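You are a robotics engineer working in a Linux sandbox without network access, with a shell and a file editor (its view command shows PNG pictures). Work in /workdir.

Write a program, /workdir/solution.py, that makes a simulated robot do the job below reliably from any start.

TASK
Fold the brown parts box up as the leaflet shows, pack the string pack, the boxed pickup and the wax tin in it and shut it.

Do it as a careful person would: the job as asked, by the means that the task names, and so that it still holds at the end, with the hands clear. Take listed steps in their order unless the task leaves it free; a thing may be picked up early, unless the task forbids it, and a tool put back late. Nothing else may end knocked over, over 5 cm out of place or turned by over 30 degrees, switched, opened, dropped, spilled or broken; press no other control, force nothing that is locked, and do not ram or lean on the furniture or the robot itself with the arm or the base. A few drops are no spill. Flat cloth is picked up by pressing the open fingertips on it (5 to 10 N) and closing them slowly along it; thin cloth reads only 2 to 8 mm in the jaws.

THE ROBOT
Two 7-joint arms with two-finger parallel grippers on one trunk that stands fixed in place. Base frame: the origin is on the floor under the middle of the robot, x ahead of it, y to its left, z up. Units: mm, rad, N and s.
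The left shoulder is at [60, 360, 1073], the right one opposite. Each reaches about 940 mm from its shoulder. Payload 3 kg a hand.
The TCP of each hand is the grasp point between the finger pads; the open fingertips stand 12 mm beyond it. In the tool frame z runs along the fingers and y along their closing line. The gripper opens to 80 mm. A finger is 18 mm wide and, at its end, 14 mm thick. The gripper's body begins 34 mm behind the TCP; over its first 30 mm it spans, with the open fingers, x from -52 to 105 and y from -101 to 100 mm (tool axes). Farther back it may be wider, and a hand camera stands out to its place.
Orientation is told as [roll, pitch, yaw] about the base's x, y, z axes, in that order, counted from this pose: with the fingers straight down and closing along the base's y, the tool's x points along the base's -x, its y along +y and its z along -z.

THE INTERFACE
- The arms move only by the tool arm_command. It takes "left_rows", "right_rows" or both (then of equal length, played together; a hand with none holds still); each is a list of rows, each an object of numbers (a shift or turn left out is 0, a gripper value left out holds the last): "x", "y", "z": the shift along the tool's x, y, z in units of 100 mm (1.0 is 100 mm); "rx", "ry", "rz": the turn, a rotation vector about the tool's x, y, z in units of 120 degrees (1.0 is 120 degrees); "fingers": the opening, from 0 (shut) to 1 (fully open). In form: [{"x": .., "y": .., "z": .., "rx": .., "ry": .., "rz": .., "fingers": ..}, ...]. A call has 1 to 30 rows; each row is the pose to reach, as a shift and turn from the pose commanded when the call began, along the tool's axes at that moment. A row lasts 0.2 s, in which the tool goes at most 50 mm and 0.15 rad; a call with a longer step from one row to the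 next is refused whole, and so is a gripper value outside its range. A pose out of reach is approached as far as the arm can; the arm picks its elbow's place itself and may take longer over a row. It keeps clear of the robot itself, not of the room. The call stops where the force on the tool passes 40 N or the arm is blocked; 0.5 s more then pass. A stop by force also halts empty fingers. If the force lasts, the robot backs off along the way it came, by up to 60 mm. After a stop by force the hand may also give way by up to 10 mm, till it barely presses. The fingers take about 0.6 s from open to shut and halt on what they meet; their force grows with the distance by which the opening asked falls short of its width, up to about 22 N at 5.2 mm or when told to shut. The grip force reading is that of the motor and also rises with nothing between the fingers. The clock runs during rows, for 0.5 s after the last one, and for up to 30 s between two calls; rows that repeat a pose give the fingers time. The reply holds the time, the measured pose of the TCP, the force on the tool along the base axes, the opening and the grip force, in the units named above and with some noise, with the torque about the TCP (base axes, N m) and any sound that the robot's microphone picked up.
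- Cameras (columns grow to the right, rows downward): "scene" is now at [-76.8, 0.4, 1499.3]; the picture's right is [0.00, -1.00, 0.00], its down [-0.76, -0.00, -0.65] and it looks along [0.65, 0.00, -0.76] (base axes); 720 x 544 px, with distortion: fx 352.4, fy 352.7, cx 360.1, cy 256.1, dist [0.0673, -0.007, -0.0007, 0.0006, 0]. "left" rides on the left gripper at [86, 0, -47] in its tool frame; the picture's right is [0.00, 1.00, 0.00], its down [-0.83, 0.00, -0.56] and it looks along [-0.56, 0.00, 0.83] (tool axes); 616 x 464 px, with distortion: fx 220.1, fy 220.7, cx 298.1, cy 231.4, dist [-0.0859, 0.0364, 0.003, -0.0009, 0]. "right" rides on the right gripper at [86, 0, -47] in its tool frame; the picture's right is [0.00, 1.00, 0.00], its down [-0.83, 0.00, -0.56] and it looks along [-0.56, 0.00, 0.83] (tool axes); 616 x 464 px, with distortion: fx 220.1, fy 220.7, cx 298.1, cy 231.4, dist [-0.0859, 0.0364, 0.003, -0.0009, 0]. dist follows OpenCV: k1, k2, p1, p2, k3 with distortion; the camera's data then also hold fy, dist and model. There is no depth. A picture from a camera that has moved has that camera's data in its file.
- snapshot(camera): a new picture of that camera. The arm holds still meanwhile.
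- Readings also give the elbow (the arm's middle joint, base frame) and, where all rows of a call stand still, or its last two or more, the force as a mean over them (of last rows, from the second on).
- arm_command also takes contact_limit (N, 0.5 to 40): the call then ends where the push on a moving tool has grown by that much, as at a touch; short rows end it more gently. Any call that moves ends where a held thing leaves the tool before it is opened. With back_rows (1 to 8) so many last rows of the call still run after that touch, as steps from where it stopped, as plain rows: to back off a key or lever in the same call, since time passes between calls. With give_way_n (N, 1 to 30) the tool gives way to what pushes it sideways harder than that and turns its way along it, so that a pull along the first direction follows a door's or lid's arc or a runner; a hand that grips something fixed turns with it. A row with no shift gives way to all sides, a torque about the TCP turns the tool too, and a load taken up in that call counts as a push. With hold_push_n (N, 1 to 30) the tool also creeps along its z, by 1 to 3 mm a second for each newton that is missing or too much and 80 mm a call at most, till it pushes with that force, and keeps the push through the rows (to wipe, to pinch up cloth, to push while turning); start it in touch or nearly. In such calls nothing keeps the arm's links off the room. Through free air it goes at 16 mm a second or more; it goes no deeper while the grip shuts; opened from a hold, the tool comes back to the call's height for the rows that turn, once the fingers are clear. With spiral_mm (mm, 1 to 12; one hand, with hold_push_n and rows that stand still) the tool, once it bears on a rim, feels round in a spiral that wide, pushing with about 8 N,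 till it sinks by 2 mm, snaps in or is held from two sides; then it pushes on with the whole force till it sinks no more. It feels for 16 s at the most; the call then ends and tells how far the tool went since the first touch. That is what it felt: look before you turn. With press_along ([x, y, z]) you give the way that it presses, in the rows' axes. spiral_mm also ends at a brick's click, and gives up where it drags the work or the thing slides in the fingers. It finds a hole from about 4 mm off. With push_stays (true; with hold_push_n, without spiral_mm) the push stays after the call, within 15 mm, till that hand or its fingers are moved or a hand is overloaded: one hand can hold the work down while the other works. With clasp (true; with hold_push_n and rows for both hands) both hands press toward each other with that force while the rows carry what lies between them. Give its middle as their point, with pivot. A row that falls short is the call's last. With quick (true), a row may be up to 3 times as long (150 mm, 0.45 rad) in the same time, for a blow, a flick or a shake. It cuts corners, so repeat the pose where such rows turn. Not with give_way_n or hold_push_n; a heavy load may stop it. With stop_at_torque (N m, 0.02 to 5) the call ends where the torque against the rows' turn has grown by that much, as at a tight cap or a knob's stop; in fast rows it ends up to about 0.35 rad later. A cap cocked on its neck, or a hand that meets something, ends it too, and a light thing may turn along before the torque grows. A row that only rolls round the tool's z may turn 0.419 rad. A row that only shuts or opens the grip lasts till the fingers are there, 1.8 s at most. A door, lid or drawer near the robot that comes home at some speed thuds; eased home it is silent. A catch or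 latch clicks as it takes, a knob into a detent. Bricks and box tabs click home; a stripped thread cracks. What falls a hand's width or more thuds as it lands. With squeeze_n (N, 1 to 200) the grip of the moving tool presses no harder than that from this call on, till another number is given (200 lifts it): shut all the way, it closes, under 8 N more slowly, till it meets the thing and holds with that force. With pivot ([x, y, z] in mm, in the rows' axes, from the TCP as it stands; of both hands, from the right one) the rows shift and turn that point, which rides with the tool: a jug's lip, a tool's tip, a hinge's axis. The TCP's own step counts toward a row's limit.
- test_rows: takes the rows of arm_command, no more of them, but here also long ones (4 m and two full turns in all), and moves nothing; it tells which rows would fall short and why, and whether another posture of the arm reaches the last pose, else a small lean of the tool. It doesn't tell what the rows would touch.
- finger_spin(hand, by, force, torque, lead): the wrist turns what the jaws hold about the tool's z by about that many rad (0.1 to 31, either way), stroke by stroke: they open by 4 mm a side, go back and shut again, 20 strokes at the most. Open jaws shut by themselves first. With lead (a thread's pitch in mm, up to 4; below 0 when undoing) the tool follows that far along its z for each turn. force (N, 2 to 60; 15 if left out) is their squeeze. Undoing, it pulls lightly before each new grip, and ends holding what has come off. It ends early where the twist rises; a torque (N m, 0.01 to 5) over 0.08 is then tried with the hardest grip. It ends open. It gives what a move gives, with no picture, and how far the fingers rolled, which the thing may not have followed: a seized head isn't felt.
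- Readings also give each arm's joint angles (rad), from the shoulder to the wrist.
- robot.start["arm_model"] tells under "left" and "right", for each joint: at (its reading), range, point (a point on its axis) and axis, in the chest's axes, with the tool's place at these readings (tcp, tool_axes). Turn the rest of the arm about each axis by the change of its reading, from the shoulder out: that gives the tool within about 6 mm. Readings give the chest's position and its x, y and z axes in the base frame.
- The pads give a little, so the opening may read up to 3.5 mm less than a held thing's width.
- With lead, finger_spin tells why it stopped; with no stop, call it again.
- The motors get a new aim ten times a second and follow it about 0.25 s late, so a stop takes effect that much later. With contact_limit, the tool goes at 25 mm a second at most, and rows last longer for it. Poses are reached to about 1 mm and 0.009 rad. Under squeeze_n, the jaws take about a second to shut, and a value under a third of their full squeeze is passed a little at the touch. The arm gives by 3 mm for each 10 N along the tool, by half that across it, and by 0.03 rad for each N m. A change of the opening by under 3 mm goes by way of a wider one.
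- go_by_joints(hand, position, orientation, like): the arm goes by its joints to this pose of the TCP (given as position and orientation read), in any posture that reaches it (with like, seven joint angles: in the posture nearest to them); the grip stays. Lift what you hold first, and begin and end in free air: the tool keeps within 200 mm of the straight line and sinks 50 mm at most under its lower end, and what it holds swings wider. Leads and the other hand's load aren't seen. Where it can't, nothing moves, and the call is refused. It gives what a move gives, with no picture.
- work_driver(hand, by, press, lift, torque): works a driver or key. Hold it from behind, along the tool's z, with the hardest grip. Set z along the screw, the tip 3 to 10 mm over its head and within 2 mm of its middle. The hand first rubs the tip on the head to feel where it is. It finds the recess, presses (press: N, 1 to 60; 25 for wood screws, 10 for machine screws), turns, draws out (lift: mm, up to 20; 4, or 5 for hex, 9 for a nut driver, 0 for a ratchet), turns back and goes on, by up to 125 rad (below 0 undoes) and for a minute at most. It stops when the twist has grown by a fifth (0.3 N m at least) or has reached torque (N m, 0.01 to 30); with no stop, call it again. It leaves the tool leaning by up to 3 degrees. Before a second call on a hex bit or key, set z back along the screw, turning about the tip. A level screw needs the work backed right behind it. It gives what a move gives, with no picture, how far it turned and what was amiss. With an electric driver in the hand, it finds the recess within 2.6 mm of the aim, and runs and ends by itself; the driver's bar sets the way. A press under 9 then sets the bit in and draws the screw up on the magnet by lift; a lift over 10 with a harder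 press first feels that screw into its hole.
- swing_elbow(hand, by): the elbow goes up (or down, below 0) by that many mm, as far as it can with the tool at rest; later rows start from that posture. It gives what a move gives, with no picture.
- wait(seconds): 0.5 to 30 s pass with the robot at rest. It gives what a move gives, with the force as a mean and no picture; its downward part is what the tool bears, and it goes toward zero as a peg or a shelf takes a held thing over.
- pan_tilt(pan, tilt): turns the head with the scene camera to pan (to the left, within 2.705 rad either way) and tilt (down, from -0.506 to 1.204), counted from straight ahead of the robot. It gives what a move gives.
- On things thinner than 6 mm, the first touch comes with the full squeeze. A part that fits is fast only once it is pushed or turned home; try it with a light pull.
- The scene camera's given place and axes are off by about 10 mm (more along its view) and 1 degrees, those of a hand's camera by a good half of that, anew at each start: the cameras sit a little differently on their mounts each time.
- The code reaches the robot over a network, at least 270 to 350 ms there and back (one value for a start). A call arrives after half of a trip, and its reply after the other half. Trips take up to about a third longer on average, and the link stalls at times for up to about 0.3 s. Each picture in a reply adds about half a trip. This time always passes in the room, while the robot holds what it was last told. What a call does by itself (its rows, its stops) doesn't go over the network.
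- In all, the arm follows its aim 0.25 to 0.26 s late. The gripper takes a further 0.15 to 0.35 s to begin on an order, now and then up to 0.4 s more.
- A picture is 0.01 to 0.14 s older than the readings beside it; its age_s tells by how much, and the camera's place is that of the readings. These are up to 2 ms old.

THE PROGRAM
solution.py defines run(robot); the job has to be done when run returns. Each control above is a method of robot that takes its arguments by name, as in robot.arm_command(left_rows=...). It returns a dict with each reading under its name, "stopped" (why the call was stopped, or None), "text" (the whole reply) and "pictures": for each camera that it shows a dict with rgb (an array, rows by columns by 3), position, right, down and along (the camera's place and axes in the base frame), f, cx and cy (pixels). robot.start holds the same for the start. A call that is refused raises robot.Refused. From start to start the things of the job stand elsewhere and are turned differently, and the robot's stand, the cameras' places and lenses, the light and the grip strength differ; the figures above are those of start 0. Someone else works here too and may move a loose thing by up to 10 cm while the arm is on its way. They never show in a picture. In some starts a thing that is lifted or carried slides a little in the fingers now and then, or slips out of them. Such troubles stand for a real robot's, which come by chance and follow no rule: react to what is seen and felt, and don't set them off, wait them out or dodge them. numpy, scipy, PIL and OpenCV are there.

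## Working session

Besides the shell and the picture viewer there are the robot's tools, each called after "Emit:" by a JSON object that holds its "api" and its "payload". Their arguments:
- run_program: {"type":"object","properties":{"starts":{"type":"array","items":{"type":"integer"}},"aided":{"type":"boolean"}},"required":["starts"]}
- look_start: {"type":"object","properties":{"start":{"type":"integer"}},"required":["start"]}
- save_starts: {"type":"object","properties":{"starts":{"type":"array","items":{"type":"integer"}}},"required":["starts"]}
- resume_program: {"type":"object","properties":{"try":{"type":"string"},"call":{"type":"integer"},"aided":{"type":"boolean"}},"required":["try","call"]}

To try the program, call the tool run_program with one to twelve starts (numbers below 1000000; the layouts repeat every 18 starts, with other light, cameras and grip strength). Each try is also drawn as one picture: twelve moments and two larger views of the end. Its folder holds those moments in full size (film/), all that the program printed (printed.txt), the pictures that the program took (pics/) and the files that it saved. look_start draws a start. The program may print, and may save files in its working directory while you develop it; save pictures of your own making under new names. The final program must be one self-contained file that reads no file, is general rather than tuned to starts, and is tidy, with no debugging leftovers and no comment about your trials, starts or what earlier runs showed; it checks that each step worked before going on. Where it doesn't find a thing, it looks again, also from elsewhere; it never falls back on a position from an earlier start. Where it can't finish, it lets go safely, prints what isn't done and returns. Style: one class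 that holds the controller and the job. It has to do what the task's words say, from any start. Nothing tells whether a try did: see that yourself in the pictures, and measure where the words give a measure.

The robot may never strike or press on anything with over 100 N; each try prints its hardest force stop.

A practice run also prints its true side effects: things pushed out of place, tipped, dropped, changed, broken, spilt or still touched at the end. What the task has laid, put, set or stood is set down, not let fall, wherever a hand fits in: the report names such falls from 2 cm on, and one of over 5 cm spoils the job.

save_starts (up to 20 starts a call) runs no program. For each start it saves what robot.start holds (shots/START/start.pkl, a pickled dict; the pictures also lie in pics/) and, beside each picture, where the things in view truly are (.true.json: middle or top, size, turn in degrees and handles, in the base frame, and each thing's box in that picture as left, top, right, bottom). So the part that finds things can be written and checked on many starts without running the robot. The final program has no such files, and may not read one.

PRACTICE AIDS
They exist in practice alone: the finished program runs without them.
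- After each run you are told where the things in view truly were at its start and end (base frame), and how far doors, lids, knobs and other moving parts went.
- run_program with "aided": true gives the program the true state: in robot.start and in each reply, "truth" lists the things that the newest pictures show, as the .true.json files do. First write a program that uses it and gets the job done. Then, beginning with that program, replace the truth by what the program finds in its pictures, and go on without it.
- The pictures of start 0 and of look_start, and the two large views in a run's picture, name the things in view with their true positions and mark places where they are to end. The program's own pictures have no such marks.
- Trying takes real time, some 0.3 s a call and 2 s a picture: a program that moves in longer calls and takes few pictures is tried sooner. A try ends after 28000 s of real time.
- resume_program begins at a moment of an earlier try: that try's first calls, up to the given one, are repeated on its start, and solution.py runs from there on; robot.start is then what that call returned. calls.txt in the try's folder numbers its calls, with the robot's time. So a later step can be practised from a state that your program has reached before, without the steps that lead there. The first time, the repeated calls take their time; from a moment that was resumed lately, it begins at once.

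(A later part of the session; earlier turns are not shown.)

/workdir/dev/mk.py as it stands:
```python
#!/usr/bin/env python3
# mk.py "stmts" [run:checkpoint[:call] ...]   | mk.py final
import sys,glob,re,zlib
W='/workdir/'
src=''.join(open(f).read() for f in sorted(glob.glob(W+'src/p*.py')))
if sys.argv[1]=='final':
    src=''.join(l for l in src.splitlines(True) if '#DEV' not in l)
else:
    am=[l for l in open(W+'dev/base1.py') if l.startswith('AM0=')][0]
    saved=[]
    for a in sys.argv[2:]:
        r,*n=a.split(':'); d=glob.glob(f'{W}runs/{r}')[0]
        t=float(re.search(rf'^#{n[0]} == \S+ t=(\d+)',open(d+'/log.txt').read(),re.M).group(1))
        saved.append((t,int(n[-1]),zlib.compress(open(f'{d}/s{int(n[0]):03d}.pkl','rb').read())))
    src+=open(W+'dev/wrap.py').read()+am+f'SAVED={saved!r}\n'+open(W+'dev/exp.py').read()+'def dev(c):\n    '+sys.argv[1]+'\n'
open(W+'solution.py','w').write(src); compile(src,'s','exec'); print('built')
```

```bash
cd /workdir && cat src/p4_pack.py src/p5_shut.py
```

```text
    # ---------------------------------------------------------------- packing

    def place_of(self, item):
        """An item's foot point and turn in the box frame."""
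        return self.to_box(self.frame(item)[0]), self.state[item, 'yaw'] - self.state['box', 'yaw']

    def is_over_box(self, item):
        return (np.abs(self.place_of(item)[0][:2]) < (80, 70)).all()

    def expect(self, item, point, yaw):
        origin, axes = self.frame()
        x, y, _ = origin + axes @ point
        self.state.update({(item, 'x'): x, (item, 'y'): y, (item, 'z'): point[2],
                           (item, 'yaw'): yaw + self.state['box', 'yaw']})

    def spot(self, item, view, reach):
        """Looks for an item within reach of where it is expected. Tells whether it is there."""
        before = dict(self.state)
        length, width, _ = ITEMS[item]
        score = self.search(item, view, self.frame(item)[0], reach, range(0, 180, 180 if length == width else 5))
        share = self.fit(item, [view], {}, spans=(9, 6, 4, 3) if view['camera'] in HANDS else (3, 2))
        self.log(f'spot {item} {score:.2f} {share:.2f} {self.item_error(item)}')  #DEV
        if score < 0.5:
            self.state = before
        return score >= 0.5

    def find_item(self, item):
        """Searches the whole table: with the head first, then with each hand from high above."""
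        self.expect(item, self.to_box(vec(650, 30, self.state['table'])), 0)
        if self.spot(item, self.picture('scene'), 400):
            return
        for hand, side in HANDS.items():
            view = self.view_from(hand, vec(620, 130 * side), 330, lean=15)
            self.park(hand)
            if self.spot(item, view, 400):
                return
        raise RuntimeError(f'the {item} is not in sight')

    def choose_grip(self, item, hands):
        """Hand and waypoint to take an item across its width, and whether that grip is square to it.

        The hand's body is to stay off the table, the box and the leaflet that leans behind the items.
        """
        foot, item_yaw = self.place_of(item)
        length, width, height = ITEMS[item]
        away = self.frame()[1][0]
        options = []
        for hand, half_turn, skew, lean in product(hands, (0, 180), (0, -18, 18, -34, 34, -60, 60, 90), range(-48, 49, 8)):
            yaw = wrap(item_yaw + half_turn + skew, -60 * HANDS[hand])
            skew = abs(skew) * (length != width)
            square = abs(lean) <= 8 and not skew
            opening = 80 if skew else width + (8 if self.is_over_box(item) else 18)
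            lengthwise, crosswise, _ = turn(yaw * UP).T
            tilt = -7 * np.clip(1.2 * crosswise @ away, -1, 1) ** 3 * (foot[0] > 100)
            attitude = vec(yaw, *(lean * lengthwise + tilt * crosswise)[:2])
            body = BODY @ tool_axes(attitude).T
            level = max(6, 1.5 - corner(attitude, -UP, opening)[2], 7 - body[:, 2].min())
            point = foot + level * UP
            body += point
            u, v, z = body.T
            on_leaflet = ((body - foot) @ away - 0.6 * z).max() - 45
            on_box = np.min([95 - np.abs(u), v + 85, 240 - v, np.interp(v, (90, 130, 220), (52, 100, 155)) - z], 0).max()
            cost = (60 * (not square) + abs(lean) + 3 * skew + 2 * max(0, 25 - z.min()) + max(0, on_leaflet)
                    + 4 * max(0, on_box) + abs(yaw + 30 * HANDS[hand]) / 30 - HANDS[hand] * self.frame(item)[0][1] / 30)
            cost += 150 * sum(abs(wrap(yaw - failed, 0, 180)) < 12 and np.linalg.norm(foot - at) < 12
                              for at, failed in self.failed_grips)
            if level < height - 1 and skew < 35:
                options.append((cost, hand, (point, attitude, opening), square))
        for _, hand, waypoint, square in sorted(options, key=lambda option: option[0]):
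            if self.inverse(hand, *self.pose(*waypoint[:2]))[1]:
                return hand, waypoint, square
        raise RuntimeError(f'the {item} is out of reach')

    def take(self, item):
        """Grips an item, looking again on the way down. Returns the hand and whether it is square to the item."""
        hand, (point, attitude, opening), square = self.choose_grip(item, HANDS)
        self.log(f'grip {item} {hand} {point} {attitude} {square}')  #DEV
        self.park(hand, attitude[0], grip=80)
        self.move(hand, (point + 170 * UP, attitude))
        for height in (90, 50, 50, 50, 50):
            self.move(hand, (point + height * UP, attitude), rest=1)
            if not self.spot(item, self.picture(hand), 150):
                raise RuntimeError(f'the {item} is no longer there')
            hand, (point, attitude, opening), square = self.choose_grip(item, [hand])
            if np.abs(attitude - self.attitude(hand)).max() > 25:
                self.hover(hand, point, attitude, 170, grip=80)
            elif height == 50 and np.linalg.norm((point - self.aimed_tip(hand))[:2]) < 6:
                break
        self.move_exactly(hand, point + 25 * UP, attitude, grip=opening, contact_limit=5, step=5)
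        if self.move(hand, point, contact_limit=4, step=3) and self.tip(hand)[2] > point[2] + 3:
            self.failed_grips.append((self.place_of(item)[0], attitude[0]))
            raise RuntimeError(f'the fingers do not get down beside the {item}')
        self.stay(hand, 7, grip=0)
        self.log(f'gripped {self.opening(hand):.1f} {attitude}', hand)  #DEV
        self.check_held(hand, item)
        return hand, square and self.opening(hand) < ITEMS[item][1] + 2

    def check_held(self, hand, item):
        if self.opening(hand) < ITEMS[item][1] - 6:
            raise RuntimeError(f'the {item} is not between the fingers')

    def carry(self, hand, item, *waypoints):
        self.move(hand, *waypoints, step=20)
        self.check_held(hand, item)

    def lower(self, hand, point):
        """Lowers a held item till it rests. Tells by how much it is held up above the point."""
        if not self.move(hand, point + 7 * UP, contact_limit=4, step=4):
            self.move(hand, point - 5 * UP, contact_limit=3, step=1.5)
        self.log('down', hand)  #DEV
        return self.tip(hand)[2] - point[2]

    def release(self, hand, item):
        self.stay(hand, 6, grip=max(ITEMS[item][1], self.opening(hand)) + 5)
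        self.shift(hand, 22 * UP, step=8)

    def bring_nearer(self, hand, item):
        """Puts an item that only a leaning hand could take on a free spot where an upright one can."""
        point, away = self.aimed_tip(hand), self.frame()[1][0]
        shoulders = [self.to_box(vec(*arm['point'][0][:2], self.state['table'])) for arm in map(self.arms.get, HANDS)]
        others = [self.place_of(other)[0] for other in ITEMS if other != item]

        def cost(spot):
            limits = [np.linalg.norm(spot - shoulders, axis=1).min() - 750, min(190 - spot[0], 190 + spot[1]),
                      (spot - point) @ away + 30, *(105 - np.linalg.norm(spot - others, axis=1))]
            return np.linalg.norm(spot - point) + 8 * np.maximum(limits, 0).sum()

        spots = sorted((vec(u, v, point[2]) for u, v in product(range(-40, 281, 10), range(-240, 161, 10))), key=cost)
        spot = next((spot for spot in spots[:300] if self.inverse(hand, *self.pose(spot, self.attitude(hand)))[1]), point)
        self.log(f'nearer {spot}')  #DEV
        self.carry(hand, item, point + 35 * UP, vec(max(spot[0], 190), spot[1], point[2] + 35), spot + 35 * UP)
        self.lower(hand, spot)
        self.release(hand, item)
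        self.park(hand)

    def put_in(self, hand, item):
        """Carries an item round the open lid and sets it down in the box where the fingers have room."""
        yaw, landing = BERTHS[item][0], vec(*BERTHS[item][1], CARD)
        u, v, z = self.aimed_tip(hand)
        depth = z - self.place_of(item)[0][2]
        attitude = vec(wrap(yaw, -20 * HANDS[hand], 180), 0, 0)
        beside = vec(max(u - 40, 150), landing[1], 72 + depth) if v > 60 else vec(u, v, 72 + depth)
        self.carry(hand, item, vec(u, v, 72 + depth), beside, (landing + (69 + depth) * UP, attitude))
        for attempt in range(3):
            self.stay(hand, 1)
            self.check_held(hand, item)
            view = self.look(hand)
            self.expect(item, self.tip(hand) - depth * UP, yaw)
            share = self.fit(item, [view], {(item, 'z'): 1, (item, 'yaw'): 1}, spans=(30, 20, 12, 8, 5))
            lengthwise = turn(yaw * UP)[:, 0]
            slid = lengthwise * ((self.place_of(item)[0] - self.tip(hand)) @ lengthwise)
            self.log(f'in hand {share:.2f} slid {slid} {self.item_error(item)}', hand)  #DEV
            point = landing - slid + depth * UP
            self.move_exactly(hand, point + 64 * UP, attitude)
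            if self.lower(hand, point) < (13 if attempt < 2 else 32):
                break
            self.carry(hand, item, point + 69 * UP)
        else:
            raise RuntimeError(f'the {item} does not go down into the box')
        self.check_held(hand, item)
        self.release(hand, item)
        self.expect(item, landing, yaw)

    def push_home(self, hand, item):
        """Pushes an item that lies in the box towards its wall, to leave room for the next."""
        yaw, landing, home = BERTHS[item]
        way = np.sign(vec(*home, 0) - vec(*landing, 0))
        foot = self.place_of(item)[0]
        distance = (vec(*home, 0) - foot) @ way
        if distance < 8:
            return
        extent = max((foot - self.to_box(point)) @ way for point in self.solids(item, self.state)[0])
        behind = foot + 5 * UP - way * (extent + FINGER_THICK)
        self.move(hand, foot + 62 * UP, grip=0, rest=4)
        self.move_exactly(hand, behind - 8 * way + 55 * UP)
        if self.move(hand, behind - 8 * way, contact_limit=4, step=4):
            raise RuntimeError(f'the fingers do not get behind the {item}')
        self.move(hand, behind + distance * way, contact_limit=5, step=3)
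        self.shift(hand, -4 * way)
        self.expect(item, foot + distance * way, yaw)

    def look_into_box(self, hand, item):
        foot, yaw = self.place_of(item)
        self.hover(hand, (15, 0), (wrap(BERTHS[item][0], -20 * HANDS[hand], 180), 0, 0), 130, grip=80)
        self.stay(hand, 2)
        view = self.look(hand)
        self.expect(item, vec(*foot[:2], CARD), yaw)
        if not self.spot(item, view, 80):
            raise RuntimeError(f'the {item} is not seen in the box')

    def put_back(self, hand, item, position, axes):
        point, attitude = self.to_box(position + TIP * axes[:, 2]), attitude_of(self.frame()[1].T @ axes, hand)
        self.carry(hand, item, vec(*self.aimed_tip(hand)[:2], 80), (vec(*point[:2], 80), attitude), point + 30 * UP)
        self.lower(hand, point)
        self.release(hand, item)

    def is_packed(self, item):
        """Whether an item lies in the box, clear of where the lid's wings and flap come down."""
        u, v, _ = np.transpose([self.to_box(point) for point in self.solids(item, self.state)[0]])
        return np.abs(u).max() < 75 and v.min() > -57 and v.max() < 70

    def fetch(self, item):
        """Brings an item into the box, by way of a nearer spot if need be. Returns the hand that did it."""
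        for _ in range(3):
            hand, square = self.take(item)
            source = self.aim[hand]
            try:
                if square:
                    self.put_in(hand, item)
                    return hand
                self.bring_nearer(hand, item)
            except RuntimeError:
                if self.reply[hand + '_gripper_force'] > 4 and self.opening(hand) > 30:
                    self.put_back(hand, item, *source)
                raise
            self.find_item(item)
        raise RuntimeError(f'the {item} cannot be gripped squarely')

    def pack(self, item):
        hand = 'right'
        self.find_item(item)
        if self.is_over_box(item):
            self.look_into_box(hand, item)
        if not self.is_packed(item):
            self.clear_hands()
            hand = self.fetch(item)
        self.push_home(hand, item)
        self.look_into_box(hand, item)
        if not self.is_packed(item):
            raise RuntimeError(f'the {item} is not in its place in the box')

    def pack_string_pack(self):
        for item in ITEMS:
            self.find_item(item)
        self.pack('string pack')

    def pack_boxed_pickup(self):
        self.pack('boxed pickup')

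    def pack_wax_tin(self):
        self.pack('wax tin')

    # ---------------------------------------------------------------- shutting

    def on_cover(self, angles, radius):
        """A point on the outer face of the lid or flap, for the angles of back wall, lid and perhaps flap."""
        point, total = vec(0, 71.8, 1.5), 0
        for angle, length in zip(angles, (*(48.9, 132.8)[:len(angles) - 1], radius)):
            total += angle
            point = point + length * vec(0, cos(total), sin(total))
        return point + vec(0, sin(total), -cos(total)) * CARD / 2

    def on_lid(self, lid, back=90, slid=(0, 0)):
        """The waypoint at which one finger leads the lid while the other comes to lie behind the back wall."""
        total = back + lid
        if lid < 30:
            radius = np.interp(total, (30, 45, 73, 96, 132), (142, 120, 110, 92, 69))
            opening = np.interp(total, (73, 96), (0, 76))
        else:
            radius, opening = np.interp(total, (96, 132), (57, 69)) - 0.9 * slid[1], 76
        lean = np.interp(total, (132, 154, 166, 182), (52, 31, 24, 5)) + min(1.1 * slid[1], 13)
        leading = opening / 2 + FINGER_THICK * np.clip((180 - total - lean) / 20, 0, 1)
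        point = self.on_cover((back, lid), radius) + vec(0, cos(lean), -sin(lean)) * leading
        return point + slid[0] * ACROSS, vec(0, 4, lean), opening

    def inspect_cover(self):
        """Measures the back wall, the lid and the flap, and tells whether the box is shut."""
        self.hover('left', (-60, 50), (0, 0, 0), 320, grip=80)
        view, grid = self.picture('left'), self.grid(self.frame()[0], 400)
        evidence = self.evidence('box', view, grid)
        guesses = [{'back wall': back, 'lid': lid, 'flap': 50 if back + lid < 170 else 90}
                   for back, lid in product(range(30, 91, 6), range(0, 91, 6))]
        self.look('left', max(guesses, key=lambda g: (evidence * self.cover('box', view, {**self.state, **g}, grid)).sum()))
        return self.state['back wall'] + self.state['lid'] > 176

    def swing_lid_over(self):
        """Brings the lid from behind the box to above it, while the other hand keeps the box from sliding.

        Returns how far the leading finger has slid on the lid.
        """
        back, lid = self.state['back wall'], self.state['lid']
        point, attitude, opening = self.on_lid(lid, back - 7)
        self.hover('left', point + 35 * ALONG, attitude, 240, grip=opening, elbow=0)
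        self.move('left', point + vec(0, 35, 35))
        self.move_exactly('left', point, contact_limit=5, step=5)
        self.park('right', 90)
        self.reach('right', vec(0, -84 if back + lid < 125 else -140, 41), (90, 0, -35))
        self.log('under', 'left', 'right')  #DEV
        path = [(max(bend, lid), at) for bend, at in ((0, 45), (3, 70), (5, 80), (8, 88), (25, 90), (42, 90), (50, 90),
                                                      (57, 90), (64, 90)) if at >= min(back, 90)]
        self.move('left', point, *[self.on_lid(*at) for at in path if sum(at) < 135], grip=opening, step=12)
        self.log('swung', 'left', 'right')  #DEV
        self.move('right', vec(0, -140, 50), (vec(0, -135, 95), (90, 0, -3)))
        self.move('left', *[self.on_lid(*at) for at in path if sum(at) >= 135], step=8)
        self.state.update({'back wall': 89, 'lid': 62})
        slid = np.zeros(3)
        for _ in range(2):
            self.look('right')
            slid += self.aimed_tip('left') - self.on_lid(64, slid=slid)[0]
            self.log(f'slid {slid}')  #DEV
            if np.linalg.norm(slid) > 18:
                raise RuntimeError('the box slides away under the lid')
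            self.move('left', self.on_lid(64, slid=slid), step=2)
        return slid

    def tuck_flap(self, slid):
        """Bends the flap in by its tip, no farther than needed, and leads it down behind the front wall."""
        def against_tip(flap, gap=0):
            attitude = vec(90, 0, -np.interp(flap, (50, 98), (3, 8)))
            tip = self.on_cover((90, 64, flap), 40.5)
            return tip + 9 * tool_axes(attitude)[:, 2] - corner(attitude, ALONG) - gap * ALONG, attitude

        def on_face(lid):
            attitude = vec(90, 0, -np.interp(lid, (70, 75), (14, 24)))
            return self.on_cover((90, lid, 103), 26) - corner(attitude, ALONG), attitude

        flap = np.clip(self.state['flap'], 25, 50)
        self.move_exactly('right', *against_tip(flap, 25))
        self.log('ready', 'left', 'right')  #DEV
        self.move('right', *map(against_tip, np.linspace(flap, 100, 8)), step=8)
        self.log('tucked', 'left', 'right')  #DEV
        self.move('left', self.on_lid(70, slid=slid), step=1.5, rest=3)
        self.log('past', 'left', 'right')  #DEV
        self.move('right', on_face(70), step=3)
        self.log('on face', 'left', 'right')  #DEV
        self.move_both([self.on_lid(lid, slid=slid) for lid in range(71, 76)], map(on_face, range(71, 76)))
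        self.log('both', 'left', 'right')  #DEV
        self.move('left', self.on_lid(78, slid=slid), step=2, contact_limit=12)
        jammed = self.force('left')[2] > 12
        self.log('entered', 'left', 'right')  #DEV
        self.shift('right', -8 * ALONG, step=2)
        self.log('eased', 'left', 'right')  #DEV
        self.shift('right', vec(0, -70, 10))
        self.log('left it', 'left', 'right')  #DEV
        if jammed:
            raise RuntimeError('the flap does not go in')

    def shut(self):
        if self.inspect_cover():
            return
        slid = self.swing_lid_over()
        self.tuck_flap(slid)
        path = [self.on_lid(lid, slid=slid * (1, (92 - lid) / 12, 1)) for lid in (80, 84, 88, 92)]
        if self.move('left', *path[:2], step=3, contact_limit=12):
            raise RuntimeError('the flap stands on the front wall')
        self.move('left', *path[2:], step=4, rest=20)
        self.log('pressed', 'left')  #DEV
        self.park('right')
        self.shift('left', vec(0, 4, 8), step=3)
        if not self.inspect_cover():
            raise RuntimeError('the lid does not stay shut')
```

```bash
cd /workdir && cat dev/wrap.py | head -90 && cat dev/exp.py | head -60 && cat dev/sum.sh && dev/mk.py "go(c)"
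```

```text
# ======================= dev only
import pickle, time, traceback
np.set_printoptions(precision=1,suppress=True,linewidth=200)
SH={'near side':'Ns','far side':'Fs','near front ear':'NFe','far front ear':'FFe','near back ear':'NBe','far back ear':'FBe','front wall':'F','wall top':'T','inner wall':'I','back wall':'B','lid':'Lid','near wing':'Nw','far wing':'Fw','flap':'Fl'}
def tname(p): return 'brown parts box '+p.replace('near','left').replace('far','right').replace('wing','lid wing').replace('flap','lid flap')
def f0(v): return '['+' '.join(f'{x:.0f}' for x in v)+']'
def f1(v): return '['+' '.join(f'{x:.1f}' for x in v)+']'
LOG=open('log.txt','w')
def say(*a): print(*a,file=LOG,flush=True)
class Spy:
    def __init__(s,r,n0):
        s.r=r; s.Refused=r.Refused; s.start=dict(r.start); s.n=n0; s.T={}; s.now={}; s.take(s.start); s.pics=[]; s.worst=(9,)
        if 'left_position' not in s.start: s.start.update(s.wait(seconds=.5))
        s.start.setdefault('arm_model',AM0)
    def take(s,r):
        if r.get('truth') is not None:
            s.now={x['name']:x for x in r['truth']}; s.T.update(s.now)
    def __getattr__(s,k):
        def f(**a):
            r=getattr(s.r,k)(**a); s.n+=1; s.take(r)
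            for l in r['text'].split('\n'):
                if k!='snapshot' and not l.startswith(('t:','left_','right_','chest','head','left joints','right joints','stops so')) and 'changed by as much' not in l: say(f'   !#{s.n}',l[:200])
            if k!='snapshot':
                for h in HANDS:
                    j=np.array(r[h+'_joint angles']); lo,hi=np.transpose(AM0[h]['range']); m=np.minimum(j-lo,hi-j)
                    s.worst=min(s.worst,(round(m.min(),2),h[0],int(m.argmin())+1))
            if k=='snapshot':
                p=dict(r['pictures'][a['camera']]); p['rgb']=cv2.imencode('.png',p['rgb'])[1]
                pickle.dump(dict(pic=p,camera=a['camera'],truth=s.now,state=dict(s.c.state),bench=dict(s.c.bench_colour),reply={k:v for k,v in s.c.reply.items() if k not in('pictures','truth')}),open(f'v{s.n:03d}.pkl','wb'))
            return r
        return f
class Dev(BoxPacker):
    def true(s,p):
        x=s.robot.now.get(tname(p))
        if x is None and p.endswith('side'):
            for e in ('front','back'):
                y=s.robot.now.get(tname(p.replace('side',e+' ear')))
                if y:
                    a=s.frame()[1].T@np.array(y['axis']); a*=np.sign(a[2]); return np.degrees(np.arctan2(a[2],a[0]*SIDES[p.split()[0]]))%180
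        return None if x is None else x['now']
    def err(s):
        b=s.robot.now.get('brown parts box')
        if not b: return ''
        y=s.state['box','yaw']; ax=[wrap(np.degrees(np.arctan2(x['axis'][1],x['axis'][0]))-y,0,90) for n,x in s.robot.now.items() if 'axis' in x and n[16:] in('left side','right side','front wall','back wall','lid','wall top','inner wall','lid flap')]
        return f"box{f1(s.to_box(np.array(b['centre']))[:2])}y{(np.mean(ax) if ax else b['yaw']-y):.1f}"+(f"t{b['tilt']}" if b['tilt'] else '')
    def item_error(s,item):
        x=s.robot.now.get(item)
        if not x: return 'unseen'
        p,y=s.place_of(item); t=s.to_box(np.array(x['centre']))-UP*ITEMS[item][2]/2
        return f"true{f0(t)} err{f1(t-p)}"+(f" y{wrap(x['yaw']-s.state[item,'yaw'],0,180):.0f}" if 'tin' not in item else '')+(f" tilt{x['tilt']}" if x['tilt'] else '')
    def log(s,tag,*hs,all=False):
        o=f"#{s.robot.n} {tag} "; seen=s.__dict__.setdefault('seen',{})
        for h in hs: o+=f"{h[0].upper()}{f0(s.tip(h))} F{f0(s.force(h))} g{s.opening(h):.0f} "
        o+=s.err()+' '
        for p,v in SH.items():
            a=s.true(p)
            if a is not None and (all or abs(a-seen.get(p,0))>1.5): o+=f'{v}={a:.0f} '; seen[p]=a
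        say(o)
    def look(s,hand,expected=None,**k):
        try: return super().look(hand,expected,**k)
        finally: s.log(f'look {hand[0]} q={s.share:.2f} '+' '.join(f'{SH[p]}:{s.state[p]:.0f}/{s.true(p) or 0:.0f}' for p in expected or ()))
    def fit(s,*a,**k): s.share=super().fit(*a,**k); return s.share
    def trouble(s,e):
        say('TROUBLE',repr(e)[:120],[f'{f.name}:{f.lineno}' for f in traceback.extract_tb(e.__traceback__)][1:]); s.log('at','left','right',all=True)
    def mark(s,tag):
        s.reply=s.robot.wait(seconds=.5); s.log(f'== {tag} t={s.reply["t"]:.0f} real={time.time()-T0:.0f} J={"".join(map(str,s.robot.worst))}',all=True); s.robot.worst=(9,)
        pickle.dump({k:v for k,v in s.__dict__.items() if k not in('robot','reply','arms','views') and not k.startswith('_')},open(f's{s.robot.n:03d}.pkl','wb'))
T0=time.time()
def run(robot):
    spy=Spy(robot,0); c=Dev(spy); spy.c=c
    if SAVED:
        t,n,blob=min(SAVED,key=lambda x:abs(x[0]-spy.start['t'])); spy.n+=n
        c.__dict__.update(pickle.loads(__import__('zlib').decompress(blob)))
    for h in HANDS: c.sync(h)
    try: dev(c)
    except Exception as e: say('EXC',repr(e),[f'{f.name}:{f.lineno}' for f in traceback.extract_tb(e.__traceback__)][3:]); c.log('STOP','left','right',all=True); print('STOP',e)
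def go(c,a=None,b=None):
    S=c.steps(); N=[s.__name__ for s in S]
    for s in S[N.index(a) if a else 0:N.index(b)+1 if b else None]:
        if not c.attempt(s): print('FAILED',s.__name__); c.clear_hands(); break
def truebox(c,du=0,dv=0):
    c.reply=c.robot.wait(seconds=.5); b=c.robot.now['brown parts box']
    ax=[wrap(np.degrees(np.arctan2(x['axis'][1],x['axis'][0])),b['yaw'],90) for n,x in c.robot.now.items() if 'axis' in x and n[16:] in('left side','right side','front wall','back wall','lid','wall top','inner wall','lid flap')]
    c.state.update({('box','x'):b['centre'][0]+du,('box','y'):b['centre'][1]+dv,('box','yaw'):np.mean(ax)})
    for h in HANDS: c.sync(h)
def fine(c,tag,h='right'):
    F,T,I=[c.true(p) or 0 for p in ('front wall','wall top','inner wall')]
    v=-71.7-48.8*cos(F)-6.9*cos(F+T)-49.6*cos(F+T+I); z=1.5+48.8*sin(F)+6.9*sin(F+T)+49.6*sin(F+T+I)
    say(f"#{c.robot.n} {tag} {f1(c.tip(h))} F{f0(c.force(h))} g{c.opening(h):.1f}/{c.reply[h+'_gripper_force']:.0f} F{F:.1f} T{T:.1f} I{I:.1f} tab {v:.1f} {z:.1f} k{c.clicks} att{f1(attitude_of(c.frame()[1].T@c.measured(h)[1],h))} {c.err()}")
def expA(c):
    h='right'; truebox(c); fine(c,'start')
    c.shift('left',40*UP); fine(c,'left off')
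    for n in (4,7,10,15,200):
        c.stay(h,6,grip=0,squeeze_n=n); fine(c,f'sq{n}')
        if c.clicks: return
    for n in (12,8,6,5,4,3,2,1):
        c.stay(h,6,grip=0,squeeze_n=n); fine(c,f'sq{n}')
        if c.clicks: return
def expB(c):
    h='right'; truebox(c); fine(c,'start')
    c.stay(h,6,grip=0,squeeze_n=7,hard=True); fine(c,'sq7')
    c.stay(h,6,grip=4,hard=True); fine(c,'grip4')
    c.stay(h,6,grip=0,hard=True); fine(c,'grip0')
    for n in (5,7,10,12):
        c.move(h,vec(*c.aimed_tip(h)[:2],13),grip=15,rest=4,hard=True); fine(c,'open')
        c.stay(h,10,grip=0,squeeze_n=n,hard=True); fine(c,f'pinch{n}')
    for n in (7,10):
        c.move(h,vec(*c.aimed_tip(h)[:2],13),grip=15,rest=4,hard=True); fine(c,'open')
        c.stay(h,10,grip=0,squeeze_n=n,hard=True); fine(c,f'pinch{n}')
        for p in (15,22,29):
            c.stay(h,10,hold_push_n=p,hard=True); fine(c,f'push{p}')
        c.stay(h,5,grip=14,hard=True); c.stay(h,10,hold_push_n=25,hard=True); fine(c,'opened')
        if c.clicks: return
#!/bin/bash
for d in /workdir/runs/$1*; do echo "## $(basename $d) $(grep '==' $d/log.txt | tail -1 | cut -c1-170)"; grep -A1 -E 'TROUBLE|EXC' $d/log.txt | grep -v '^--' | cut -c1-${2:-230}; grep '   !#' $d/log.txt | grep -v click | cut -c1-130 | head -${3:-6}; done
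built
```

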